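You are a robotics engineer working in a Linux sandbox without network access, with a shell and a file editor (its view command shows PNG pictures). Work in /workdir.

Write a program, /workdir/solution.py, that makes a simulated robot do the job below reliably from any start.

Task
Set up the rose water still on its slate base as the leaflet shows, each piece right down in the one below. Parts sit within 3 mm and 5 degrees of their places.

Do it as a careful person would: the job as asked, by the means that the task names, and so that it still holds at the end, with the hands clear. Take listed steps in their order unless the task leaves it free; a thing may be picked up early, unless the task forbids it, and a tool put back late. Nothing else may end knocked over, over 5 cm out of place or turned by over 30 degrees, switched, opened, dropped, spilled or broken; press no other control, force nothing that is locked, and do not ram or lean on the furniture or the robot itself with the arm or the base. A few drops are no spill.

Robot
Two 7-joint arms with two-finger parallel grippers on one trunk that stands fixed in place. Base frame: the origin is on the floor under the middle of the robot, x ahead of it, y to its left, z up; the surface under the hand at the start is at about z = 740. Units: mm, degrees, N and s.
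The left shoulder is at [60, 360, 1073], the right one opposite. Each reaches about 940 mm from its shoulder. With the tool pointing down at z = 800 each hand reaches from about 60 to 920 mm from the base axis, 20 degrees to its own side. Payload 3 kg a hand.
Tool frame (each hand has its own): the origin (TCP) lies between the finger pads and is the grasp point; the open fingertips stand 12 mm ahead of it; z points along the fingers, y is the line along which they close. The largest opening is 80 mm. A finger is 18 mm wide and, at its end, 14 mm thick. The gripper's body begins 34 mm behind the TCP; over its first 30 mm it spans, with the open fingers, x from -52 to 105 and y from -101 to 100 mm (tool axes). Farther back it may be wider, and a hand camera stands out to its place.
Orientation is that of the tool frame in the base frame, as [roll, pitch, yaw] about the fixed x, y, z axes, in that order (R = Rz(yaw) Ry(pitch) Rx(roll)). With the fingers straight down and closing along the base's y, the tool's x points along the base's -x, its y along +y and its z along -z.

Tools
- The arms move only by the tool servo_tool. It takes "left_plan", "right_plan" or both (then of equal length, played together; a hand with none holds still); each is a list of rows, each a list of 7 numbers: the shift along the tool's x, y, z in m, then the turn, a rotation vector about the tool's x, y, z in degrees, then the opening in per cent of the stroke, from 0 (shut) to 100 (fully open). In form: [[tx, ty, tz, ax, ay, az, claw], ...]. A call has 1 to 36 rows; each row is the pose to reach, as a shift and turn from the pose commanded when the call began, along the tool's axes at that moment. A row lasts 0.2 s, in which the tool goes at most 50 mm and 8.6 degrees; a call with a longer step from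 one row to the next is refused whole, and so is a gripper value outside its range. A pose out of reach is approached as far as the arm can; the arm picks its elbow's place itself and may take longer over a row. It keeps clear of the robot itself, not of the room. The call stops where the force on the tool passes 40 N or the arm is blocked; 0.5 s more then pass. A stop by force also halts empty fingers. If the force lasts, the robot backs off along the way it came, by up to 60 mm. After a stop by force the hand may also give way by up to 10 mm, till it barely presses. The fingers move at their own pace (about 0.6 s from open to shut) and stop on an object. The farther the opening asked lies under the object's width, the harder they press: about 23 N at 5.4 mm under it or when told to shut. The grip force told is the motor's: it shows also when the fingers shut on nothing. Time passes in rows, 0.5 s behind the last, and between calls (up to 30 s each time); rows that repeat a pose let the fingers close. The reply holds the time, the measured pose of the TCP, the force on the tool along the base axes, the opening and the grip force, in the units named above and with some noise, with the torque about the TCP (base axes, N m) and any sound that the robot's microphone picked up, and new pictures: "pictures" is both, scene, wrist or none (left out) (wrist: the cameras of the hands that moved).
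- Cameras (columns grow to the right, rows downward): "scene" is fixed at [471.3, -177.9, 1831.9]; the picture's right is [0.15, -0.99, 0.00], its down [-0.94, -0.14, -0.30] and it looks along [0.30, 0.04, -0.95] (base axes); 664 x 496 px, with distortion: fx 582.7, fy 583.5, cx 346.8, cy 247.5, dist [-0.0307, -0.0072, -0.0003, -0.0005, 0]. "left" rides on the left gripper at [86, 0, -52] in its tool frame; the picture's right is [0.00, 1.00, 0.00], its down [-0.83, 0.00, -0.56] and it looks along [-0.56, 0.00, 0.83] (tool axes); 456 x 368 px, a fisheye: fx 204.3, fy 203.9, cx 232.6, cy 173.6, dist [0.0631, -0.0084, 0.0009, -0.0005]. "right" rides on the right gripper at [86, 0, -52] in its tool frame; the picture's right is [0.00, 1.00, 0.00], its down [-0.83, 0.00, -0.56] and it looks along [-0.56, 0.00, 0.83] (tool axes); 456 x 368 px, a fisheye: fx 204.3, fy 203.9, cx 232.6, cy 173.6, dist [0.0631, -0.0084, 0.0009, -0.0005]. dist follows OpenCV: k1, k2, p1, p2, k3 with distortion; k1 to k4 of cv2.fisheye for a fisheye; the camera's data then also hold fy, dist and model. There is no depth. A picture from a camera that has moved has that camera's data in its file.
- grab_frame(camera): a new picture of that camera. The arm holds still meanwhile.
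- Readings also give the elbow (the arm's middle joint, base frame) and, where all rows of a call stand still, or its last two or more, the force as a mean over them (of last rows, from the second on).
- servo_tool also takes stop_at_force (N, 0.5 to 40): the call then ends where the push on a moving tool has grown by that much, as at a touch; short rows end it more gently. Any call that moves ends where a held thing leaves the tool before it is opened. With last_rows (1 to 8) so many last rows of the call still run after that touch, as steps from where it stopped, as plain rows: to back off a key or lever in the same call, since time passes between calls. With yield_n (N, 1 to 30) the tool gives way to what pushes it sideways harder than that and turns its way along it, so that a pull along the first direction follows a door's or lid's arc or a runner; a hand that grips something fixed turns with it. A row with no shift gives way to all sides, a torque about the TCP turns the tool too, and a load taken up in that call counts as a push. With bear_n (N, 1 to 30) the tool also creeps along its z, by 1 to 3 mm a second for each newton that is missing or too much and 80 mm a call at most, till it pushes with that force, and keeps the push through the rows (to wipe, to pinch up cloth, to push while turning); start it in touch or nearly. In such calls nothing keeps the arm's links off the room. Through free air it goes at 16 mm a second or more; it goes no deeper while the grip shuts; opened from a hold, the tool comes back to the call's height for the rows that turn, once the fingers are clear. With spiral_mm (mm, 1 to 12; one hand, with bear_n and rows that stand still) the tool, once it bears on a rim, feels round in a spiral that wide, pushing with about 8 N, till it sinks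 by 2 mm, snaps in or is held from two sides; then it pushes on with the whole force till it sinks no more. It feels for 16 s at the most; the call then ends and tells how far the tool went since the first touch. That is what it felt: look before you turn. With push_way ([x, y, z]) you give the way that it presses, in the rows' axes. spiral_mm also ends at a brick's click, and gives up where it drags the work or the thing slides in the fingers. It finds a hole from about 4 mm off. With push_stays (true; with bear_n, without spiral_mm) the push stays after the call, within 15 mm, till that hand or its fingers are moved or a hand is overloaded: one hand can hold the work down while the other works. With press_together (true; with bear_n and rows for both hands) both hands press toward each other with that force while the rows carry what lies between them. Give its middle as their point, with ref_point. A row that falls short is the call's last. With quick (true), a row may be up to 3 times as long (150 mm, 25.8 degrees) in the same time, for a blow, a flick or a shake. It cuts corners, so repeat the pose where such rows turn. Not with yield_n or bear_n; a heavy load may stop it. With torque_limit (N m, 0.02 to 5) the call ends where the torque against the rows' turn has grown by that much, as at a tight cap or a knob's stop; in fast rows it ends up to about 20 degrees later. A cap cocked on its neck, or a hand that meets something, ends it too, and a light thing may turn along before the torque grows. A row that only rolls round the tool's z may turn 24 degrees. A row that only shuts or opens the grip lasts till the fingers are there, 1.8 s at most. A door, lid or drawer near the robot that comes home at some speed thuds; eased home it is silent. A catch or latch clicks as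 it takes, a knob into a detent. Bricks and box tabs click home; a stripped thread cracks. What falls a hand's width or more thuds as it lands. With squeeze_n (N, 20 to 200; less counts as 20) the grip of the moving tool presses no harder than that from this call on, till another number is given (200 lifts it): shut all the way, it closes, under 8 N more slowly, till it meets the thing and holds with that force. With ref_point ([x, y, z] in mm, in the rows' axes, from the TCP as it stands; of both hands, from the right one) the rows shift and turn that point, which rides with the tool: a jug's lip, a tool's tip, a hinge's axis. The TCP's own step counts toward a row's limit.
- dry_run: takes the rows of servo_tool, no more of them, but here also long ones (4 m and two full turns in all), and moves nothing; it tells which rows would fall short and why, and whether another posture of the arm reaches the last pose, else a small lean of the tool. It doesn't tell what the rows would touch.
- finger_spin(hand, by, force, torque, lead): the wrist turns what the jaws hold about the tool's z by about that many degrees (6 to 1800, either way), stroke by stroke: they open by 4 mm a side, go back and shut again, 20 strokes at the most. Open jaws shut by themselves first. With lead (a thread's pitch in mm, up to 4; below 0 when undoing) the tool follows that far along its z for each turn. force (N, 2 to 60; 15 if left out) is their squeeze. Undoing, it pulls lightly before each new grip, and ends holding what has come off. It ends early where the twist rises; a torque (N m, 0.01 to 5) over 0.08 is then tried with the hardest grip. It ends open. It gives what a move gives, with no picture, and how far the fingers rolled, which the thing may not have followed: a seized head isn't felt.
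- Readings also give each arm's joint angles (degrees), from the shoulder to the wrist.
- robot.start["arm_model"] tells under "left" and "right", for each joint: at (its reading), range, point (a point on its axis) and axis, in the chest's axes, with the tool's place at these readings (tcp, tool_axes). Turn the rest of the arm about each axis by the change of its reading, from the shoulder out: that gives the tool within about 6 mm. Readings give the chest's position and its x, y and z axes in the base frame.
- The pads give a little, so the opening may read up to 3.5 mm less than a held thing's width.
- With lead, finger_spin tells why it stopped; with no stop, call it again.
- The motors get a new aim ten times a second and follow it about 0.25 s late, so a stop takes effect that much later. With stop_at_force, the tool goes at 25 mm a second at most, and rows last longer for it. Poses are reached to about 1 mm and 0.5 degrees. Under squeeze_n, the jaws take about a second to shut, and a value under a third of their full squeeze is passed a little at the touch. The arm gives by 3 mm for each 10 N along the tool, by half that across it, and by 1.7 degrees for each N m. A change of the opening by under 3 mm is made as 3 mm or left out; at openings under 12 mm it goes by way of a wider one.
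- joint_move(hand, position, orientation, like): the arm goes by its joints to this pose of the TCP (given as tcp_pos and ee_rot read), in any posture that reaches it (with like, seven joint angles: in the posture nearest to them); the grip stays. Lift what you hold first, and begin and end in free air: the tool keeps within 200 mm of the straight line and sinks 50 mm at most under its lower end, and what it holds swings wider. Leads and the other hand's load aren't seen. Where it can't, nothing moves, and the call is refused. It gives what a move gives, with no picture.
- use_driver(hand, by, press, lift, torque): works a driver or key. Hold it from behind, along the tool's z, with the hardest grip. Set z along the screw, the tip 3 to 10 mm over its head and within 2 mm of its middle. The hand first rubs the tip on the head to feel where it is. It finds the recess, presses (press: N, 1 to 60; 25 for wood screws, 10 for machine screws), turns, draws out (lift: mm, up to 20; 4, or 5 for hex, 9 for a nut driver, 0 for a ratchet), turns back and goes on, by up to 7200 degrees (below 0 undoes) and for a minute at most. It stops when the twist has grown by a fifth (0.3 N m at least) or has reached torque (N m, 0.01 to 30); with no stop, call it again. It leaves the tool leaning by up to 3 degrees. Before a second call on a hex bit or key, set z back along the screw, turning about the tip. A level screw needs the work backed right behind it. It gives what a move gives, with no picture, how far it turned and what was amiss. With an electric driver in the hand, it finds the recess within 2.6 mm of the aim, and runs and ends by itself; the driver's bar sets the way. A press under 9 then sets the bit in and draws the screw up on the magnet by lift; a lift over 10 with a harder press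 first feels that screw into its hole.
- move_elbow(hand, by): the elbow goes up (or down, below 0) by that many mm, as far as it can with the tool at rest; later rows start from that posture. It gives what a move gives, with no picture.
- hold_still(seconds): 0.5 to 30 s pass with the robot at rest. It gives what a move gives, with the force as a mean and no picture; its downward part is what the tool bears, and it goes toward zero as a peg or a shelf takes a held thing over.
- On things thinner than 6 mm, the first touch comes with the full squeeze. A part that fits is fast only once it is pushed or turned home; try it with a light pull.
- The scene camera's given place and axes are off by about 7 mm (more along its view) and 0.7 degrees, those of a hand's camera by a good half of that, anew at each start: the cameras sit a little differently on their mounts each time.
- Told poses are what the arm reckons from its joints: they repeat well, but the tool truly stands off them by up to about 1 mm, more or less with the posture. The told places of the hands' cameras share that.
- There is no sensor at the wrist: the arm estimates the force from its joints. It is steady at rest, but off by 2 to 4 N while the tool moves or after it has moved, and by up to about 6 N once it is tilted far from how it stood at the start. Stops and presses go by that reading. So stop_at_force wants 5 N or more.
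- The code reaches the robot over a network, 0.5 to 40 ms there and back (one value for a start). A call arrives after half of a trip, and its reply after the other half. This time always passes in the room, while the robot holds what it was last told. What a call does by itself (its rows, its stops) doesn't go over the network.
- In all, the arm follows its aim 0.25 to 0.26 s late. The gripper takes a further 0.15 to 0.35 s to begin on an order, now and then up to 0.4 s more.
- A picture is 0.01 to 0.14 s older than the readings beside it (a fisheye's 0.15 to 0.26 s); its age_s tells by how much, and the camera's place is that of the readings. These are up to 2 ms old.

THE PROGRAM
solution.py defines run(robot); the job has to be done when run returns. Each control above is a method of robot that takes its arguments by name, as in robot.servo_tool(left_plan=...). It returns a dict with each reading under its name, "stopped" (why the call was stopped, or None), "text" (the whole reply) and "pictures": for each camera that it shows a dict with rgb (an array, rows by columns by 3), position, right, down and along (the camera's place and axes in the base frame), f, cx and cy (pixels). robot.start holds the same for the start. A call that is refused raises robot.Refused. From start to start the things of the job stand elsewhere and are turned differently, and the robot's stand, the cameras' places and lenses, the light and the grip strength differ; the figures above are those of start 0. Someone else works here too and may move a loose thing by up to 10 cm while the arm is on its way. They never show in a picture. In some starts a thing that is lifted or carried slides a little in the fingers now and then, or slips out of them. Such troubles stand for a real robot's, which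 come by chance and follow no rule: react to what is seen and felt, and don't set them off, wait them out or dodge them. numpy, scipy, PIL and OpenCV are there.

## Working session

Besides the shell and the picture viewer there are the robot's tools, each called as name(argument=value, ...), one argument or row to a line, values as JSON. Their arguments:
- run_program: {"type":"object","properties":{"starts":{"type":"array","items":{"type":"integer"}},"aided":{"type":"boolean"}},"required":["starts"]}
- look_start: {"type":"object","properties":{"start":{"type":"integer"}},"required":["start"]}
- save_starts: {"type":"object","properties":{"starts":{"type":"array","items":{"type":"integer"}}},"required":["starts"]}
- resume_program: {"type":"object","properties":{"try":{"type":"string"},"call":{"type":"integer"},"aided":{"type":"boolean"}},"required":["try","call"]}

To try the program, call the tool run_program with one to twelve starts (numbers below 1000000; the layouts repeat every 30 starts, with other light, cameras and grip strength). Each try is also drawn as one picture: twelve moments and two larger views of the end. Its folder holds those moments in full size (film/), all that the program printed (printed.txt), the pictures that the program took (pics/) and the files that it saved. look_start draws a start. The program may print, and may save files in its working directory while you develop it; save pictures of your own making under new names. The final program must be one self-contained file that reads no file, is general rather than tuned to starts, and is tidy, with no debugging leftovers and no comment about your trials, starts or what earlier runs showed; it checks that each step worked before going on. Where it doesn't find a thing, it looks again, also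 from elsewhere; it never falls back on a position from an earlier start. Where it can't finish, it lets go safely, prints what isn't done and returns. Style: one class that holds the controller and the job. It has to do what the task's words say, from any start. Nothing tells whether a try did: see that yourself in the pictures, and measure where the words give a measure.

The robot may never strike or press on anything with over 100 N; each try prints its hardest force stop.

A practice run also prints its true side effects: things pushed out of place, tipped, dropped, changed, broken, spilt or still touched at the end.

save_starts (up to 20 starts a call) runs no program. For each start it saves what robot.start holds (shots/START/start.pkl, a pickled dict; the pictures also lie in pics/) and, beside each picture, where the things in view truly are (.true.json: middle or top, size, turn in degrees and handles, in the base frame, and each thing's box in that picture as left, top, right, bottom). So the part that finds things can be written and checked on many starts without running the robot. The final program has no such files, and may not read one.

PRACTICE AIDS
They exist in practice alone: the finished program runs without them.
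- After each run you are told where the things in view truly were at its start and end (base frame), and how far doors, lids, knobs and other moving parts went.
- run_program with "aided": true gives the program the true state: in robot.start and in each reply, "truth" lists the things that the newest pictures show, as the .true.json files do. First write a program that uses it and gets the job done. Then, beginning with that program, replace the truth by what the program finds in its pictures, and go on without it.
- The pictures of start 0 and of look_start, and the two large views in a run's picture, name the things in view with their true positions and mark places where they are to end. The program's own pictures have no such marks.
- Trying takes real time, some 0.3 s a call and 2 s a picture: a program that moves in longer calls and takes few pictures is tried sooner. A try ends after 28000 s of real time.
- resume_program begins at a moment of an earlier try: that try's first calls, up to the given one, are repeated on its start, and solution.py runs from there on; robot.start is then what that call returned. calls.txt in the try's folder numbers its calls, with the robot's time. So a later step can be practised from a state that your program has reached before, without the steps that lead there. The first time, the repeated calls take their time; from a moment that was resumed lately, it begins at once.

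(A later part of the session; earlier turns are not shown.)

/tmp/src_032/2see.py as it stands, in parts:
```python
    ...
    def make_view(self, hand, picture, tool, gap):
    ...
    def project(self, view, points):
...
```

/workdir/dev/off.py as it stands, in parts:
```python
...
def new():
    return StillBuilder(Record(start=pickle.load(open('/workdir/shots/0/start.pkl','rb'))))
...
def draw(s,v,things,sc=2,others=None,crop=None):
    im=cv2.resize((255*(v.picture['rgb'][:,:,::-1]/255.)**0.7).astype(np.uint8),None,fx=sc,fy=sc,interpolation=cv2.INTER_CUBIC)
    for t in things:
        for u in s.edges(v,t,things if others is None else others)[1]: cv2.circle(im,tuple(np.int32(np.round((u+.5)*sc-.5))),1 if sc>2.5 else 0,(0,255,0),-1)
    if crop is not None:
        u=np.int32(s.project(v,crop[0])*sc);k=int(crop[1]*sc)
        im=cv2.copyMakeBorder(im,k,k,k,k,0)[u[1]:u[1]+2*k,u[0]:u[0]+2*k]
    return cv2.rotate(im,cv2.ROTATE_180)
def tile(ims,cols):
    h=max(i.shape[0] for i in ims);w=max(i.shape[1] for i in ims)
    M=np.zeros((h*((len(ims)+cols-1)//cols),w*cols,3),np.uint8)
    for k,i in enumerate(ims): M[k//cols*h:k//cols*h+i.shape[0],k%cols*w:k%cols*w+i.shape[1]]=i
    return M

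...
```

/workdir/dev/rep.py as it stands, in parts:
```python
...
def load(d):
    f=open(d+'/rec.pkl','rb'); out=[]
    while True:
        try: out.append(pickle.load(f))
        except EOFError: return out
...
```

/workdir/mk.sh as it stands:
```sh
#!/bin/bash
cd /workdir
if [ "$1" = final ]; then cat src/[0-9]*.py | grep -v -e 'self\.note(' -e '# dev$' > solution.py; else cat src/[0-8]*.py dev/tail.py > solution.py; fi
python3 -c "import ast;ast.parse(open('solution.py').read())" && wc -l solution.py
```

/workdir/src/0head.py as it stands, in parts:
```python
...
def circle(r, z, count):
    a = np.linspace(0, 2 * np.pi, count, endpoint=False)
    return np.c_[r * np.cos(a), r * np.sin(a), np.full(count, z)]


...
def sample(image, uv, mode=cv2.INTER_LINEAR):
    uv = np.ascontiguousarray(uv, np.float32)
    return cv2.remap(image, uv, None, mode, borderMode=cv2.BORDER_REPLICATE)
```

```bash
cd /workdir; ./mk.sh final; grep -c -e 'note(' -e '# dev' -e 'pickle' -e 'truth' solution.py; awk 'length>120' solution.py | wc -l; diff /tmp/final_032.py solution.py; cp solution.py /tmp/final_037.py
```

```text
1963 solution.py
0
0
141c141
< FINGER_PLAY, EMPTY_HEIGHT, CARRY_CLEARANCE = 14.0, 130.0, 22.0
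---
> FINGER_PLAY, CORNER_OVERLAP, EMPTY_HEIGHT, CARRY_CLEARANCE = 14.0, 4.5, 130.0, 22.0
887c887,890
<         """Grasps across a round part, at each of its heights and with all leans from its axis."""
---
>         """Grasps across a round part, at each of its heights and with all leans from its axis.
> 
>         For a part at the limit of the arm's reach there are also some with only the pads' front corners on it.
>         """
890,891c893,894
<             for R in (tool_axes(0, lean) for lean in sorted(range(-174, 181, 6), key=abs)):
<                 plain = rank < len(GRIPS[name].usual)
---
>             for lean in sorted(range(-174, 181, 6), key=abs):
>                 R, plain = tool_axes(0, lean), rank < len(GRIPS[name].usual)
893a897,900
>                 if plain and 36 <= abs(lean) <= 54:
>                     ahead = unit(R[:, 2] * (1, 1, 0))
>                     p = (height + 1) * UP - (self.fingertip_reach(R, ahead) - CORNER_OVERLAP) * ahead
>                     grasps.append(self.grasp(name, p, R, width, 3 * RELAY_COST, []))
```

run_program(
  starts=[153,154,155,156,157,158,159,160,161,162,163,164],
)

```text
start 153: the program ran to its end; ended at 517 s after 292 calls; force stops 0; side effects: none; picture: runs/037_start153/film.png
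truly, at the start (base frame, mm): slate base middle [745.0, 105.0, 754.0], turned -90.0 degrees; tea light middle [577.0, 286.0, 748.0], turned -159.0 degrees; stove sleeve middle [619.0, 110.0, 762.0], turned 34.0 degrees; copper boiler middle [684.0, 352.0, 786.0], turned 50.0 degrees; petal column middle [876.0, 175.0, 768.0], turned -159.0 degrees; onion head middle [864.0, 345.0, 770.0], turned -87.0 degrees; rose water bottle middle [583.0, -222.0, 782.0], turned 87.0 degrees; coil cooler middle [885.0, 67.0, 792.0], turned -103.0 degrees; swan neck pipe middle [726.0, -175.0, 802.0], turned -96.0 degrees; pipe rest middle [726.0, -174.0, 777.0], turned -96.0 degrees; cooler block middle [630.0, -85.0, 753.0], turned -90.0 degrees; name plate middle [660.0, 600.0, 765.0], turned -90.0 degrees; plate block middle [660.0, 600.0, 750.0], turned -90.0 degrees; leaflet middle [946.0, -243.0, 873.0], turned -88.0 degrees; rose head middle [651.0, 706.0, 788.0], turned -50.0 degrees
truly, at the end (base frame, mm): slate base middle [745.0, 105.0, 754.0], turned -90.0 degrees; tea light middle [745.0, 160.0, 764.0], turned -99.0 degrees; stove sleeve middle [745.0, 160.0, 778.0], turned 34.0 degrees; copper boiler middle [745.0, 159.0, 839.0], turned 50.0 degrees; petal column middle [744.0, 160.0, 903.0], turned -135.0 degrees; onion head middle [744.0, 160.0, 951.0], turned -87.0 degrees; rose water bottle middle [745.0, 41.0, 798.0], turned 87.0 degrees; coil cooler middle [745.0, 40.0, 877.0], turned -104.0 degrees; swan neck pipe middle [745.0, 100.0, 966.0], turned -90.0 degrees; name plate middle [660.0, 600.0, 765.0], turned -90.0 degrees; plate block middle [660.0, 600.0, 750.0], turned -90.0 degrees; rose block middle [650.0, 705.0, 755.0], turned -90.0 degrees
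Setback: the petal column was gone when the fingers came down.
The still is set up.

start 154: the program ran to its end; ended at 410 s after 227 calls; force stops 0; side effects: none; picture: runs/037_start154/film.png
truly, at the start (base frame, mm): slate base middle [727.0, 127.0, 754.0], turned -96.0 degrees; tea light middle [877.0, 199.0, 748.0], turned 24.0 degrees; stove sleeve middle [591.0, 233.0, 762.0], turned -45.0 degrees; copper boiler middle [603.0, 345.0, 786.0], turned 79.0 degrees; petal column middle [909.0, 301.0, 768.0], turned 93.0 degrees; onion head middle [777.0, 318.0, 770.0], turned 104.0 degrees; rose water bottle middle [590.0, 41.0, 782.0], turned -25.0 degrees; coil cooler middle [601.0, 135.0, 792.0], turned 3.0 degrees; swan neck pipe middle [776.0, -137.0, 802.0], turned -109.0 degrees; cooler block middle [630.0, -85.0, 753.0], turned -90.0 degrees; name plate middle [660.0, 600.0, 765.0], turned -90.0 degrees; pipe rest middle [776.0, -137.0, 777.0], turned -109.0 degrees; plate block middle [660.0, 600.0, 750.0], turned -90.0 degrees; rose head middle [651.0, 706.0, 788.0], turned -50.0 degrees; rose block middle [650.0, 705.0, 755.0], turned -90.0 degrees; glass dome middle [800.0, 655.0, 822.0], turned -90.0 degrees
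truly, at the end (base frame, mm): slate base middle [727.0, 127.0, 754.0], turned -96.0 degrees; stove sleeve middle [732.0, 181.0, 778.0], turned -33.0 degrees; copper boiler middle [732.0, 180.0, 839.0], turned 79.0 degrees; petal column middle [732.0, 180.0, 903.0], turned 94.0 degrees; onion head middle [733.0, 181.0, 951.0], turned 104.0 degrees; rose water bottle middle [721.0, 62.0, 798.0], turned -25.0 degrees; coil cooler middle [721.0, 62.0, 877.0], turned -33.0 degrees; swan neck pipe middle [727.0, 121.0, 966.0], turned -96.0 degrees; rose head middle [651.0, 706.0, 788.0], turned -50.0 degrees; name plate middle [660.0, 600.0, 765.0], turned -90.0 degrees; plate block middle [660.0, 600.0, 750.0], turned -90.0 degrees; rose block middle [650.0, 705.0, 755.0], turned -90.0 degrees
Setback: the hand met something on its way down to the petal column.
The still is set up.

start 155: the program ran to its end; ended at 523 s after 289 calls; force stops 0; side effects: none; picture: runs/037_start155/film.png
truly, at the start (base frame, mm): slate base middle [764.0, 134.0, 754.0], turned -13.0 degrees; tea light middle [550.0, 161.0, 748.0], turned 140.0 degrees; stove sleeve middle [603.0, 314.0, 762.0], turned 94.0 degrees; copper boiler middle [698.0, 482.0, 786.0], turned -165.0 degrees; petal column middle [727.0, 306.0, 768.0], turned 103.0 degrees; onion head middle [833.0, 406.0, 770.0], turned -146.0 degrees; rose water bottle middle [570.0, 34.0, 782.0], turned 128.0 degrees; coil cooler middle [841.0, -84.0, 792.0], turned -23.0 degrees; swan neck pipe middle [727.0, -160.0, 802.0], turned -105.0 degrees; cooler block middle [630.0, -85.0, 753.0], turned -90.0 degrees; pipe rest middle [727.0, -160.0, 777.0], turned -105.0 degrees; name plate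 middle [660.0, 600.0, 765.0], turned -90.0 degrees; plate block middle [660.0, 600.0, 750.0], turned -90.0 degrees; rose head middle [651.0, 706.0, 788.0], turned -50.0 degrees
truly, at the end (base frame, mm): slate base middle [730.0, 145.0, 754.0], turned -13.0 degrees; stove sleeve middle [675.0, 157.0, 778.0], turned 94.0 degrees; copper boiler middle [675.0, 157.0, 839.0], turned -165.0 degrees; petal column middle [675.0, 157.0, 903.0], turned 102.0 degrees; onion head middle [675.0, 156.0, 951.0], turned -146.0 degrees; rose water bottle middle [793.0, 130.0, 798.0], turned 140.0 degrees; coil cooler middle [793.0, 129.0, 877.0], turned 12.0 degrees; swan neck pipe middle [734.0, 143.0, 966.0], turned -13.0 degrees; rose head middle [651.0, 706.0, 788.0], turned -50.0 degrees; name plate middle [660.0, 600.0, 765.0], turned -90.0 degrees; plate block middle [660.0, 600.0, 750.0], turned -90.0 degrees; rose block middle [650.0, 705.0, 755.0], turned -90.0 degrees
Setback: the stove sleeve was gone when the fingers came down.
The still is set up.

start 156: the program ran to its end; ended at 494 s after 275 calls; force stops 0; side effects: none; picture: runs/037_start156/film.png
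truly, at the start (base frame, mm): slate base middle [736.0, -104.0, 754.0], turned -92.0 degrees; tea light middle [853.0, -94.0, 748.0], turned 100.0 degrees; stove sleeve middle [613.0, -32.0, 762.0], turned -113.0 degrees; copper boiler middle [729.0, 137.0, 786.0], turned -1.0 degrees; petal column middle [846.0, 108.0, 768.0], turned -69.0 degrees; onion head middle [807.0, 281.0, 770.0], turned 36.0 degrees; rose water bottle middle [592.0, -194.0, 782.0], turned 100.0 degrees; coil cooler middle [847.0, -281.0, 792.0], turned 173.0 degrees; swan neck pipe middle [757.0, -364.0, 802.0], turned -88.0 degrees; cooler block middle [630.0, -285.0, 753.0], turned -90.0 degrees; pipe rest middle [757.0, -363.0, 777.0], turned -88.0 degrees; name plate middle [660.0, 400.0, 765.0], turned -90.0 degrees; plate block middle [660.0, 400.0, 750.0], turned -90.0 degrees; glass dome middle [800.0, 455.0, 822.0], turned -90.0 degrees
truly, at the end (base frame, mm): slate base middle [736.0, -104.0, 754.0], turned -92.0 degrees; stove sleeve middle [738.0, -49.0, 778.0], turned -113.0 degrees; copper boiler middle [738.0, -49.0, 839.0], turned 5.0 degrees; petal column middle [738.0, -50.0, 903.0], turned -69.0 degrees; onion head middle [738.0, -50.0, 951.0], turned 40.0 degrees; rose water bottle middle [734.0, -169.0, 798.0], turned 100.0 degrees; coil cooler middle [734.0, -169.0, 877.0], turned 161.0 degrees; swan neck pipe middle [736.0, -110.0, 966.0], turned -92.0 degrees; rose head middle [651.0, 506.0, 788.0], turned -50.0 degrees; cooler block middle [630.0, -285.0, 753.0], turned -90.0 degrees; rose block middle [650.0, 505.0, 755.0], turned -90.0 degrees; name plate middle [660.0, 400.0, 765.0], turned -90.0 degrees; plate block middle [660.0, 400.0, 750.0],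 turned -90.0 degrees; pipe rest middle [757.0, -363.0, 777.0], turned -88.0 degrees
Setback: the tea light was gone when the fingers came down.
Setback: the onion head slipped out of the fingers.
The still is set up.

start 157: the program ran to its end; ended at 333 s after 202 calls; force stops 0; side effects: none; picture: runs/037_start157/film.png
truly, at the start (base frame, mm): slate base middle [764.0, 93.0, 754.0], turned -87.0 degrees; tea light middle [599.0, 122.0, 748.0], turned 83.0 degrees; stove sleeve middle [609.0, 214.0, 762.0], turned -29.0 degrees; copper boiler middle [677.0, 348.0, 786.0], turned -138.0 degrees; petal column middle [914.0, 206.0, 768.0], turned 118.0 degrees; onion head middle [834.0, 339.0, 770.0], turned -81.0 degrees; rose water bottle middle [648.0, -158.0, 782.0], turned -24.0 degrees; coil cooler middle [619.0, 1.0, 802.0], turned -99.0 degrees; swan neck pipe middle [791.0, -180.0, 802.0], turned -83.0 degrees; cooler block middle [619.0, 1.0, 753.0], turned -99.0 degrees; pipe rest middle [791.0, -179.0, 777.0], turned -83.0 degrees
truly, at the end (base frame, mm): slate base middle [764.0, 93.0, 754.0], turned -87.0 degrees; stove sleeve middle [761.0, 148.0, 778.0], turned -29.0 degrees; copper boiler middle [761.0, 147.0, 839.0], turned -138.0 degrees; petal column middle [762.0, 147.0, 903.0], turned 118.0 degrees; onion head middle [762.0, 148.0, 951.0], turned -76.0 degrees; rose water bottle middle [766.0, 29.0, 798.0], turned -24.0 degrees; coil cooler middle [766.0, 28.0, 877.0], turned -99.0 degrees; swan neck pipe middle [764.0, 88.0, 966.0], turned -88.0 degrees; rose head middle [651.0, 706.0, 788.0], turned -50.0 degrees; name plate middle [660.0, 600.0, 765.0], turned -90.0 degrees; plate block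 middle [660.0, 600.0, 750.0], turned -90.0 degrees; rose block middle [650.0, 705.0, 755.0], turned -90.0 degrees
The still is set up.

start 158: the program ran to its end; ended at 485 s after 275 calls; force stops 0; side effects: none; picture: runs/037_start158/film.png
truly, at the start (base frame, mm): slate base middle [768.0, -15.0, 754.0], turned -88.0 degrees; tea light middle [735.0, 225.0, 748.0], turned 61.0 degrees; stove sleeve middle [617.0, 143.0, 762.0], turned -54.0 degrees; copper boiler middle [617.0, 283.0, 786.0], turned -126.0 degrees; petal column middle [908.0, 110.0, 768.0], turned -52.0 degrees; onion head middle [780.0, 395.0, 770.0], turned 141.0 degrees; rose water bottle middle [600.0, 31.0, 782.0], turned 101.0 degrees; coil cooler middle [638.0, -163.0, 802.0], turned -95.0 degrees; swan neck pipe middle [749.0, -240.0, 802.0], turned -81.0 degrees; cooler block middle [638.0, -163.0, 753.0], turned -95.0 degrees; pipe rest middle [749.0, -239.0, 777.0], turned -81.0 degrees; name plate middle [660.0, 500.0, 765.0], turned -90.0 degrees; plate block middle [660.0, 500.0, 750.0], turned -90.0 degrees
truly, at the end (base frame, mm): slate base middle [768.0, -15.0, 754.0], turned -88.0 degrees; stove sleeve middle [767.0, 40.0, 778.0], turned -54.0 degrees; copper boiler middle [766.0, 40.0, 839.0], turned -126.0 degrees; petal column middle [766.0, 40.0, 903.0], turned -39.0 degrees; onion head middle [766.0, 40.0, 951.0], turned -135.0 degrees; rose water bottle middle [771.0, -79.0, 798.0], turned 89.0 degrees; coil cooler middle [772.0, -79.0, 877.0], turned -95.0 degrees; swan neck pipe middle [769.0, -20.0, 966.0], turned -87.0 degrees; name plate middle [660.0, 500.0, 765.0], turned -90.0 degrees; plate block middle [660.0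, 500.0, 750.0], turned -90.0 degrees; rose block middle [650.0, 605.0, 755.0], turned -90.0 degrees; cooler block middle [638.0, -163.0, 753.0], turned -95.0 degrees
Setback: the petal column slipped out of the fingers.
Setback: the onion head slipped out of the fingers.
The still is set up.

start 159: the program ran to its end; ended at 373 s after 226 calls; force stops 0; side effects: none; picture: runs/037_start159/film.png
truly, at the start (base frame, mm): slate base middle [776.0, 10.0, 754.0], turned -90.0 degrees; tea light middle [667.0, 21.0, 748.0], turned -79.0 degrees; stove sleeve middle [622.0, 133.0, 762.0], turned -92.0 degrees; copper boiler middle [641.0, 381.0, 786.0], turned 104.0 degrees; petal column middle [630.0, 209.0, 768.0], turned -90.0 degrees; onion head middle [732.0, 247.0, 770.0], turned -105.0 degrees; rose water bottle middle [575.0, -36.0, 782.0], turned -149.0 degrees; coil cooler middle [833.0, -180.0, 792.0], turned -99.0 degrees; swan neck pipe middle [750.0, -218.0, 802.0], turned -98.0 degrees; cooler block middle [630.0, -185.0, 753.0], turned -90.0 degrees; pipe rest middle [750.0, -218.0, 777.0], turned -98.0 degrees; name plate middle [660.0, 500.0, 765.0], turned -90.0 degrees; plate block middle [660.0, 500.0, 750.0], turned -90.0 degrees; rose head middle [651.0, 606.0, 788.0], turned -50.0 degrees; glass dome middle [800.0, 555.0, 822.0], turned -90.0 degrees
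truly, at the end (base frame, mm): slate base middle [776.0, 10.0, 754.0], turned -90.0 degrees; stove sleeve middle [776.0, 65.0, 778.0], turned -92.0 degrees; copper boiler middle [776.0, 65.0, 839.0], turned 104.0 degrees; petal column middle [776.0, 64.0, 903.0], turned -90.0 degrees; onion head middle [776.0, 65.0, 951.0], turned -105.0 degrees; rose water bottle middle [777.0, -55.0, 798.0], turned -149.0 degrees; coil cooler middle [777.0, -55.0, 877.0], turned -138.0 degrees; swan neck pipe middle [777.0, 4.0, 966.0], turned -90.0 degrees; name plate middle [660.0, 500.0, 765.0], turned -90.0 degrees; plate block middle [660.0, 500.0, 750.0], turned -90.0 degrees; rose block middle [650.0, 605.0, 755.0], turned -90.0 degrees; cooler block middle [630.0, -185.0, 753.0], turned -90.0 degrees
Setback: the coil cooler slipped out of the fingers.
The still is set up.

start 160: the program ran to its end; ended at 345 s after 202 calls; force stops 0; side effects: none; picture: runs/037_start160/film.png
truly, at the start (base frame, mm): slate base middle [769.0, 60.0, 754.0], turned 178.0 degrees; tea light middle [590.0, -77.0, 748.0], turned -118.0 degrees; stove sleeve middle [585.0, 111.0, 762.0], turned -149.0 degrees; copper boiler middle [584.0, 243.0, 786.0], turned 3.0 degrees; petal column middle [720.0, 267.0, 768.0], turned 12.0 degrees; onion head middle [623.0, 341.0, 770.0], turned 81.0 degrees; rose water bottle middle [828.0, -102.0, 782.0], turned -100.0 degrees; coil cooler middle [658.0, -186.0, 802.0], turned -78.0 degrees; swan neck pipe middle [755.0, -245.0, 802.0], turned -91.0 degrees; cooler block middle [658.0, -186.0, 753.0], turned -78.0 degrees; name plate middle [660.0, 500.0, 765.0], turned -90.0 degrees; pipe rest middle [755.0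, -245.0, 777.0], turned -91.0 degrees; plate block middle [660.0, 500.0, 750.0], turned -90.0 degrees; rose head middle [651.0, 606.0, 788.0], turned -50.0 degrees; glass dome middle [800.0, 555.0, 822.0], turned -90.0 degrees; rose block middle [650.0, 605.0, 755.0], turned -90.0 degrees
truly, at the end (base frame, mm): slate base middle [769.0, 60.0, 754.0], turned 178.0 degrees; stove sleeve middle [825.0, 59.0, 778.0], turned -125.0 degrees; copper boiler middle [825.0, 59.0, 839.0], turned 3.0 degrees; petal column middle [824.0, 59.0, 903.0], turned 0.0 degrees; onion head middle [824.0, 59.0, 951.0], turned 68.0 degrees; rose water bottle middle [704.0, 62.0, 798.0], turned -89.0 degrees; coil cooler middle [704.0, 63.0, 877.0], turned -78.0 degrees; swan neck pipe middle [764.0, 61.0, 966.0], turned 178.0 degrees; name plate middle [660.0, 500.0, 765.0], turned -90.0 degrees; plate block middle [660.0, 500.0, 750.0], turned -90.0 degrees; rose block middle [650.0, 605.0, 755.0], turned -90.0 degrees; cooler block middle [658.0, -185.0, 753.0], turned -78.0 degrees
The still is set up.

start 161: the program ran to its end; ended at 518 s after 295 calls; force stops 0; side effects: none; picture: runs/037_start161/film.png
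truly, at the start (base frame, mm): slate base middle [831.0, 25.0, 754.0], turned -180.0 degrees; tea light middle [752.0, -95.0, 748.0], turned -27.0 degrees; stove sleeve middle [730.0, 140.0, 762.0], turned 83.0 degrees; copper boiler middle [667.0, 250.0, 786.0], turned 107.0 degrees; petal column middle [836.0, 169.0, 768.0], turned -36.0 degrees; onion head middle [785.0, 333.0, 770.0], turned -76.0 degrees; rose water bottle middle [625.0, 14.0, 782.0], turned 34.0 degrees; coil cooler middle [664.0, -325.0, 792.0], turned -147.0 degrees; swan neck pipe middle [750.0, -235.0, 802.0], turned -90.0 degrees; cooler block middle [630.0, -185.0, 753.0], turned -90.0 degrees; name plate middle [660.0, 500.0, 765.0], turned -90.0 degrees; pipe rest middle [750.0, -235.0, 777.0], turned -90.0 degrees; plate block middle [660.0, 500.0, 750.0], turned -90.0 degrees; rose head middle [651.0, 606.0, 788.0], turned -50.0 degrees
truly, at the end (base frame, mm): slate base middle [799.0, 29.0, 754.0], turned -171.0 degrees; stove sleeve middle [854.0, 37.0, 778.0], turned 71.0 degrees; copper boiler middle [854.0, 36.0, 839.0], turned 96.0 degrees; petal column middle [854.0, 36.0, 903.0], turned -25.0 degrees; onion head middle [854.0, 36.0, 951.0], turned -99.0 degrees; rose water bottle middle [735.0, 19.0, 798.0], turned 36.0 degrees; coil cooler middle [735.0, 18.0, 877.0], turned -147.0 degrees; swan neck pipe middle [794.0, 28.0, 966.0], turned -172.0 degrees; name plate middle [660.0, 500.0, 765.0], turned -90.0 degrees; plate block middle [660.0, 500.0, 750.0], turned -90.0 degrees; rose block middle [650.0, 605.0, 755.0], turned -90.0 degrees; cooler block middle [630.0, -185.0, 753.0], turned -90.0 degrees
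Setback: the onion head slipped out of the fingers.
Setback: the bottle slipped out of the fingers.
The still is set up.

start 162: the program ran to its end; ended at 539 s after 318 calls; force stops 0; side effects: none; picture: runs/037_start162/film.png
truly, at the start (base frame, mm): slate base middle [759.0, 113.0, 754.0], turned -96.0 degrees; tea light middle [620.0, 98.0, 748.0], turned -121.0 degrees; stove sleeve middle [744.0, 318.0, 762.0], turned 8.0 degrees; copper boiler middle [619.0, 276.0, 786.0], turned -1.0 degrees; petal column middle [698.0, 415.0, 768.0], turned 84.0 degrees; onion head middle [833.0, 376.0, 770.0], turned 117.0 degrees; rose water bottle middle [618.0, 12.0, 782.0], turned -140.0 degrees; coil cooler middle [847.0, -192.0, 792.0], turned -61.0 degrees; swan neck pipe middle [734.0, -167.0, 802.0], turned -90.0 degrees; cooler block middle [630.0, -85.0, 753.0], turned -90.0 degrees; pipe rest middle [734.0, -167.0, 777.0], turned -90.0 degrees
truly, at the end (base frame, mm): slate base middle [759.0, 113.0, 754.0], turned -96.0 degrees; stove sleeve middle [764.0, 167.0, 778.0], turned 30.0 degrees; copper boiler middle [764.0, 167.0, 839.0], turned -1.0 degrees; petal column middle [765.0, 167.0, 903.0], turned 84.0 degrees; onion head middle [765.0, 168.0, 951.0], turned 118.0 degrees; rose water bottle middle [751.0, 49.0, 798.0], turned -140.0 degrees; coil cooler middle [752.0, 49.0, 877.0], turned -48.0 degrees; swan neck pipe middle [760.0, 109.0, 966.0], turned -94.0 degrees; name plate middle [660.0, 600.0, 765.0], turned -90.0 degrees; plate block middle [660.0, 600.0, 750.0], turned -90.0 degrees
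Setback: the tea light slipped out of the fingers.
Setback: the stove sleeve slipped out of the fingers.
Setback: not found: stove sleeve.
The still is set up.

start 163: the program ran to its end; ended at 493 s after 282 calls; force stops 0; side effects: none; picture: runs/037_start163/film.png
truly, at the start (base frame, mm): slate base middle [783.0, 122.0, 754.0], turned -89.0 degrees; tea light middle [653.0, 361.0, 748.0], turned -85.0 degrees; stove sleeve middle [640.0, 221.0, 762.0], turned 154.0 degrees; copper boiler middle [653.0, 488.0, 786.0], turned -88.0 degrees; petal column middle [939.0, 215.0, 768.0], turned 28.0 degrees; onion head middle [740.0, 343.0, 770.0], turned -54.0 degrees; rose water bottle middle [698.0, -191.0, 782.0], turned -9.0 degrees; coil cooler middle [630.0, 114.0, 792.0], turned -59.0 degrees; swan neck pipe middle [785.0, -137.0, 802.0], turned -86.0 degrees; cooler block middle [630.0, -85.0, 753.0], turned -90.0 degrees; pipe rest middle [785.0, -136.0, 777.0], turned -86.0 degrees
truly, at the end (base frame, mm): slate base middle [783.0, 122.0, 754.0], turned -89.0 degrees; stove sleeve middle [781.0, 177.0, 778.0], turned 154.0 degrees; copper boiler middle [781.0, 177.0, 839.0], turned -89.0 degrees; petal column middle [782.0, 178.0, 903.0], turned -12.0 degrees; onion head middle [782.0, 178.0, 951.0], turned -54.0 degrees; rose water bottle middle [785.0, 58.0, 798.0], turned 14.0 degrees; coil cooler middle [784.0, 58.0, 877.0], turned -71.0 degrees; swan neck pipe middle [783.0, 117.0, 966.0], turned -90.0 degrees; rose head middle [651.0, 706.0, 788.0], turned -50.0 degrees; name plate middle [660.0, 600.0, 765.0], turned -90.0 degrees; plate block middle [660.0, 600.0, 750.0], turned -90.0 degrees; rose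 block middle [650.0, 705.0, 755.0], turned -90.0 degrees
Setback: the tea light slipped out of the fingers.
Setback: the boiler slipped out of the fingers.
The still is set up.

start 164: the program ran to its end; ended at 407 s after 234 calls; force stops 0; side effects: none; picture: runs/037_start164/film.png
truly, at the start (base frame, mm): slate base middle [750.0, 57.0, 754.0], turned -90.0 degrees; tea light middle [629.0, 91.0, 748.0], turned 87.0 degrees; stove sleeve middle [616.0, 216.0, 762.0], turned -23.0 degrees; copper boiler middle [660.0, 383.0, 786.0], turned 59.0 degrees; petal column middle [870.0, 267.0, 768.0], turned 82.0 degrees; onion head middle [916.0, 354.0, 770.0], turned -165.0 degrees; rose water bottle middle [611.0, -40.0, 782.0], turned 21.0 degrees; coil cooler middle [614.0, -265.0, 792.0], turned 42.0 degrees; swan neck pipe middle [783.0, -197.0, 802.0], turned -109.0 degrees; cooler block middle [630.0, -135.0, 753.0], turned -90.0 degrees; pipe rest middle [783.0, -197.0, 777.0], turned -109.0 degrees; name plate middle [660.0, 550.0, 765.0], turned -90.0 degrees; plate block middle [660.0, 550.0, 750.0], turned -90.0 degrees; leaflet middle [967.0, -235.0, 873.0], turned -86.0 degrees; glass dome middle [800.0, 605.0, 822.0], turned -90.0 degrees; rose head middle [651.0, 656.0, 788.0], turned -50.0 degrees
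truly, at the end (base frame, mm): slate base middle [750.0, 57.0, 754.0], turned -90.0 degrees; stove sleeve middle [749.0, 111.0, 778.0], turned -23.0 degrees; copper boiler middle [749.0, 111.0, 839.0], turned 59.0 degrees; petal column middle [749.0, 111.0, 903.0], turned 57.0 degrees; onion head middle [749.0, 111.0, 951.0], turned -177.0 degrees; rose water bottle middle [751.0, -8.0, 798.0], turned 22.0 degrees; coil cooler middle [751.0, -8.0, 877.0], turned 128.0 degrees; swan neck pipe middle [750.0, 51.0, 966.0], turned -90.0 degrees; name plate middle [660.0, 550.0, 765.0], turned -90.0 degrees; plate block middle [660.0, 550.0, 750.0], turned -90.0 degrees; rose block middle [650.0, 655.0, 755.0], turned -90.0 degrees; cooler block middle [630.0, -135.0, 753.0], turned -90.0 degrees
Setback: the coil cooler is not where it was.
The still is set up.
```

```bash
cd /workdir/dev; cat > h5.py <<'E'
import numpy as np
# slate x y yaw | sleeve | boiler | petal | onion | bottle | cooler | pipe x y yaw
D={153:(745,105,-90,745,160,745,159,744,160,744,160,745,41,745,40,745,100,-90),
154:(727,127,-96,732,181,732,180,732,180,733,181,721,62,721,62,727,121,-96),
155:(730,145,-13,675,157,675,157,675,157,675,156,793,130,793,129,734,143,-13),
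156:(736,-104,-92,738,-49,738,-49,738,-50,738,-50,734,-169,734,-169,736,-110,-92),
157:(764,93,-87,761,148,761,147,762,147,762,148,766,29,766,28,764,88,-88),
158:(768,-15,-88,767,40,766,40,766,40,766,40,771,-79,772,-79,769,-20,-87),
159:(776,10,-90,776,65,776,65,776,64,776,65,777,-55,777,-55,777,4,-90),
160:(769,60,178,825,59,825,59,824,59,824,59,704,62,704,63,764,61,178),
161:(799,29,-171,854,37,854,36,854,36,854,36,735,19,735,18,794,28,-172),
162:(759,113,-96,764,167,764,167,765,167,765,168,751,49,752,49,760,109,-94),
163:(783,122,-89,781,177,781,177,782,178,782,178,785,58,784,58,783,117,-90),
164:(750,57,-90,749,111,749,111,749,111,749,111,751,-8,751,-8,750,51,-90)}
for k,d in D.items():
    c=np.array(d[:2]);a=np.radians(d[2]);u=np.array([np.cos(a),np.sin(a)]);P=np.array(d[3:17]).reshape(7,2)
    print(k,np.linalg.norm(P-(c+np.outer([-55.3]*4+[65.2]*2+[4.95],u)),axis=1).round(1),d[17]-d[2])
E
python3 h5.py; ls ../runs/037_start162/pics | head -5; python3 - <<'E'
import json,glob
f=sorted(glob.glob('/workdir/runs/037_start162/pics/*.json'))
print(len(f),f[5]); print(open(f[5]).read()[:600])
E
```

```text
153 [0.3 1.3 1.  1.  1.2 0.2 0. ] 0
154 [1.3 2.1 2.1 1.  0.8 0.8 1.2] 0
155 [1.2 1.2 1.2 1.8 0.6 1.4 1.2] 0
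156 [0.3 0.3 1.3 1.3 0.3 0.3 1.1] 0
157 [0.2 1.2 1.5 0.9 1.8 1.4 0.3] -1
158 [1.  0.3 0.3 0.3 1.4 2.1 0.8] 1
159 [0.3 0.3 1.3 0.3 1.  1.  1.4] 0
160 [1.2 1.2 1.  1.  0.3 0.7 0.8] 0
161 [0.8 1.7 1.7 1.7 0.4 0.9 0.3] -1
162 [1.3 1.3 1.  0.2 1.5 0.9 1.8] 2
163 [1.1 1.1 0.7 0.7 1.5 1.2 0.1] -1
164 [1.6 1.6 1.6 1.6 1.  1.  1. ] 0
000_left.json
000_left.png
000_right.json
000_right.png
000_scene.json
120 /workdir/runs/037_start162/pics/008_left.json
{"position": [665.1, 71.1, 1052.7], "right": [0.0013, 1.0, 0.0028], "down": [0.8269, -0.0026, 0.5625], "along": [0.5625, 0.0016, -0.8269], "f": 204.3, "cx": 232.6, "cy": 173.6, "fy": 203.9, "dist": [0.0631, -0.0084, 0.0009, -0.0005], "model": "fisheye", "age_s": 0.206}
```

View /workdir/runs/037_start162/film.png

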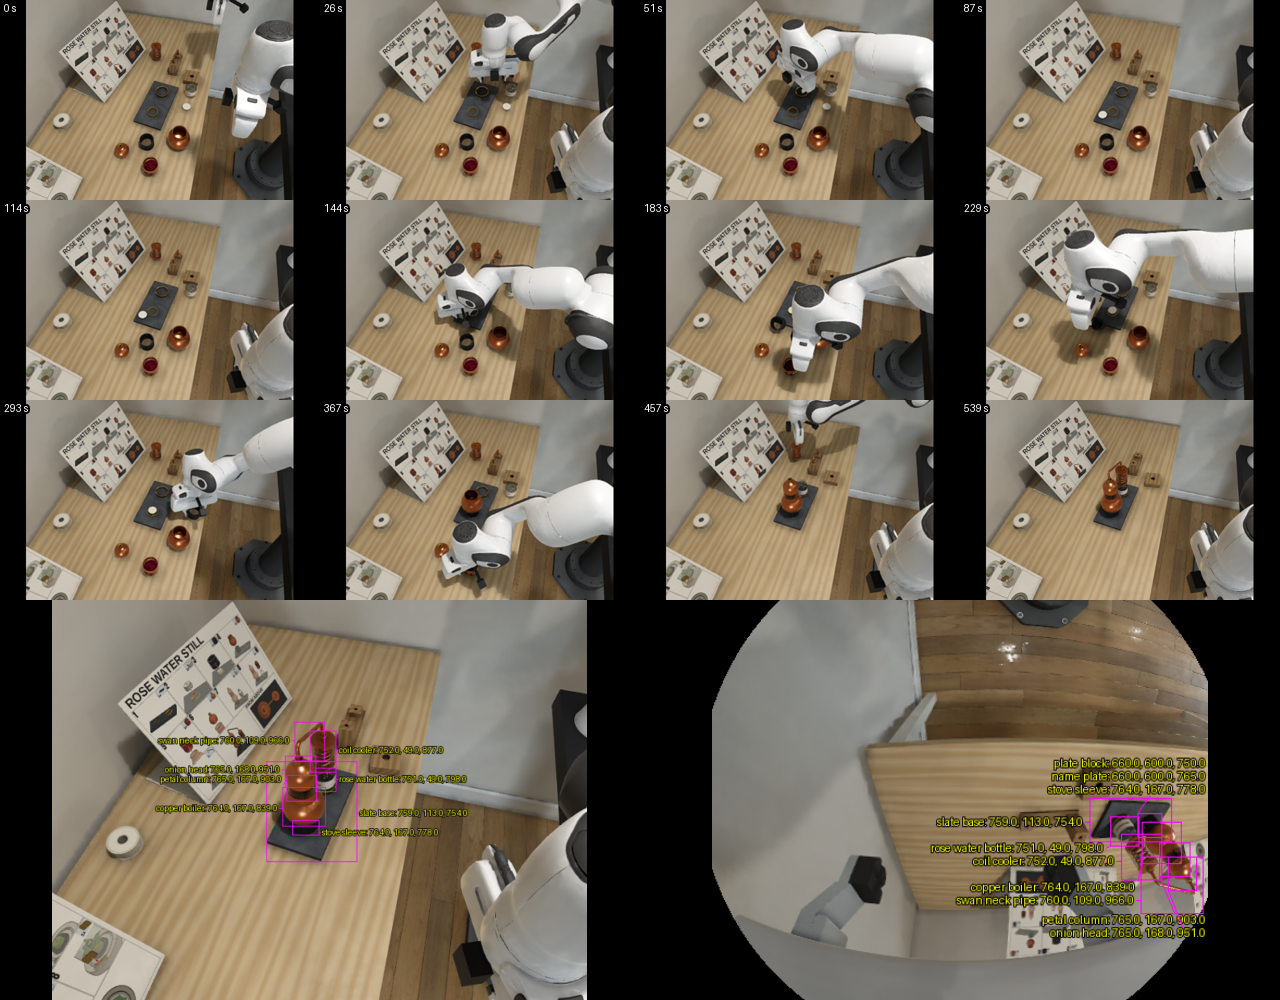

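```bash
cd /workdir/dev; cat > h6.py <<'E'
from off import *
exec(open('h5.py').read().split('for k,d')[0])
s=new(); ims=[]
for k,d in D.items():
    c=np.array(d[:2]);a=np.radians(d[2]);ring=np.r_[c-55.3*np.array([np.cos(a),np.sin(a)]),772]; best=None
    for f in sorted(glob.glob('/workdir/runs/037_start%d/pics/*t.json'%k)):
        pic=json.load(open(f)); pic['rgb']=cv2.imread(f[:-4]+'png')[:,:,::-1]
        if np.linalg.norm(pic['position']-ring)>260: continue
        v=s.make_view('left',pic,None,80); u=s.project(v,ring+circle(9,0,12))
        if not ((u>5).all() and (u<[450,360]).all()): continue
        col=sample(v.tone,u[None])[0]
        if ((col.min(1)>95)&(col[:,2]>.72*col[:,0])).mean()>.25 and pic['position'][2]<960: best=v,f
    v,f=best; im=draw(s,v,[],2.5,crop=(ring,62)); cv2.putText(im,'%d %s'%(k,f[-14:-5]),(4,16),0,.5,(0,255,0)); ims.append(im)
cv2.imwrite('/tmp/tea.png',tile(ims,4))
E
python3 h6.py
```

```text
(no output)
```

View /tmp/tea.png

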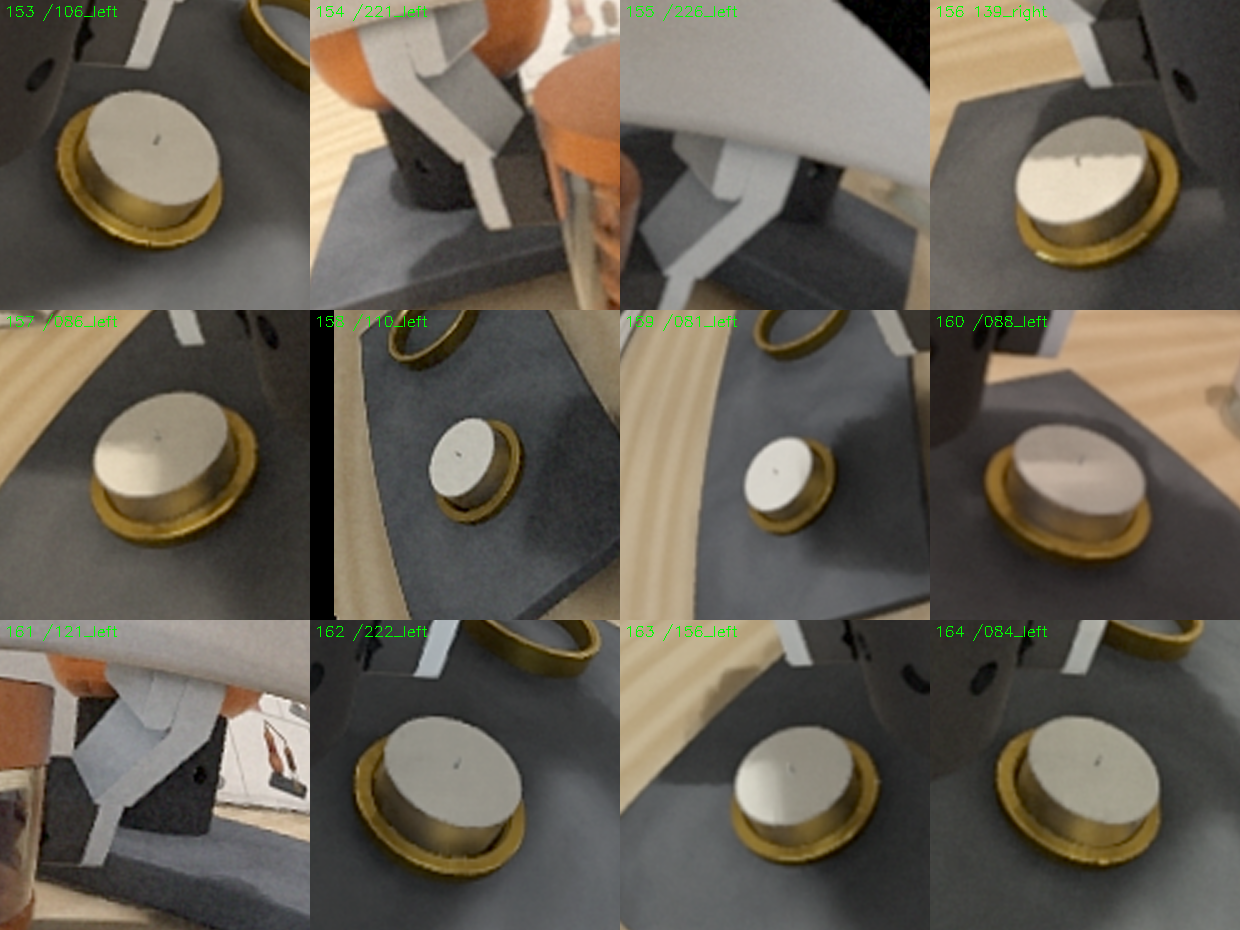

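```bash
cd /workdir/dev; cat > h7.py <<'E'
from off import *
exec(open('h5.py').read().split('for k,d')[0])
s=new(); ims=[]
def pics(k):
    for f in sorted(glob.glob('/workdir/runs/037_start%d/pics/*t.json'%k)):
        pic=json.load(open(f)); pic['rgb']=cv2.imread(f[:-4]+'png')[:,:,::-1]; yield int(f.split('/')[-1][:3]),s.make_view('left',pic,None,80)
for k,n0 in ((162,222),(163,156),(164,84)):
    d=D[k]; c=np.array(d[:2]);a=np.radians(d[2]);ring=np.r_[c-55.3*np.array([np.cos(a),np.sin(a)]),778]
    V=[(n,v) for n,v in pics(k) if n>n0 and np.linalg.norm(v.p-ring)<210][:5]
    for n,v in V:
        v.picture['rgb']=(255*(v.picture['rgb']/255.)**.7)
        im=draw(s,v,[],2,crop=(ring,75)); cv2.putText(im,'%d %d'%(k,n),(4,16),0,.5,(0,255,0)); ims.append(im)
cv2.imwrite('/tmp/sl.png',tile(ims,5))
ims=[]
for k in (154,155,161):
    d=D[k]; c=np.array(d[:2]);a=np.radians(d[2]);ring=np.r_[c-55.3*np.array([np.cos(a),np.sin(a)]),772]; got=[]
    for n,v in pics(k):
        if np.linalg.norm(v.p-ring)>200: continue
        u=s.project(v,ring+circle(23,-11,12)); col=sample(v.tone,u[None])[0]; u2=s.project(v,ring+circle(9,0,12)); w=sample(v.tone,u2[None])[0]
        if ((col[:,2]<.55*col[:,1])&(col[:,1]>.7*col[:,0])).mean()>.3 and (w.min(1)>95).mean()>.7: got.append((n,v))
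    n,v=got[-1]; im=draw(s,v,[],2.5,crop=(ring,62)); cv2.putText(im,'%d %d'%(k,n),(4,16),0,.5,(0,255,0)); ims.append(im)
cv2.imwrite('/tmp/tea.png',tile(ims,3))
E
python3 h7.py; grep -l 'stove sleeve' ../shots/0/pics/*.true.json | head -1 | xargs python3 -c "
import json,sys
T=json.load(open(sys.argv[1])); T=T if isinstance(T,list) else T.get('things',T)
for t in (T if isinstance(T,list) else T.values()):
    if 'sleeve' in str(t) or 'tea' in str(t): print(t)"
```

```text
{'name': 'tea light', 'centre': [636.0, -148.0, 748.0], 'size': [38.0, 38.0, 16.0], 'yaw': -158.0, 'tilt': 0, 'foot_top_z': [740.0, 756.0], 'box': [81, 155, 98, 173]}
{'name': 'stove sleeve', 'centre': [747.0, 160.0, 762.0], 'size': [58.0, 58.0, 45.0], 'yaw': 144.0, 'tilt': 0, 'foot_top_z': [740.0, 785.0], 'box': [207, 192, 234, 224]}Traceback (most recent call last):
  File "/workdir/dev/h7.py", line 13, in <module>
    cv2.imwrite('/tmp/sl.png',tile(ims,5))
                              ~~~~^^^^^^^
  File "/workdir/dev/off.py", line 24, in tile
    h=max(i.shape[0] for i in ims);w=max(i.shape[1] for i in ims)
  File "/workdir/dev/off.py", line 24, in <genexpr>
    h=max(i.shape[0] for i in ims);w=max(i.shape[1] for i in ims)
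          ^^^^^^^
AttributeError: 'NoneType' object has no attribute 'shape'
```

View /tmp/sl.png

```text
The path /tmp/sl.png does not exist. Please provide a valid path.
```

View /tmp/tea.png

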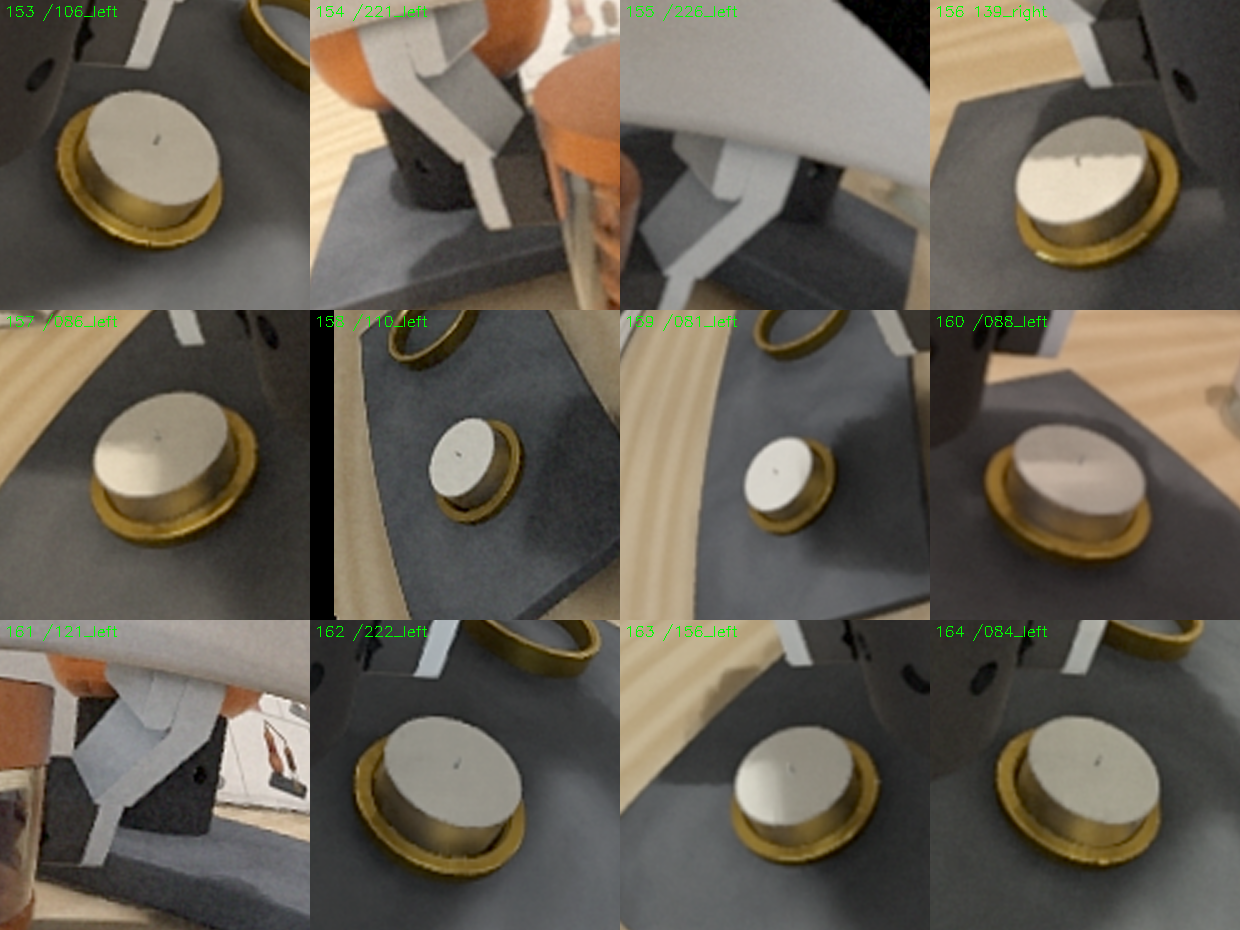

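```bash
cd /workdir/dev; sed -i 's/if n>n0 and np.linalg.norm(v.p-ring)<210\]/if n>n0 and np.linalg.norm(v.p-ring)<210 and (np.abs(s.project(v,ring)-(228,184))<(200,170)).all()]/' h7.py; python3 h7.py
```

```text
(no output)
```

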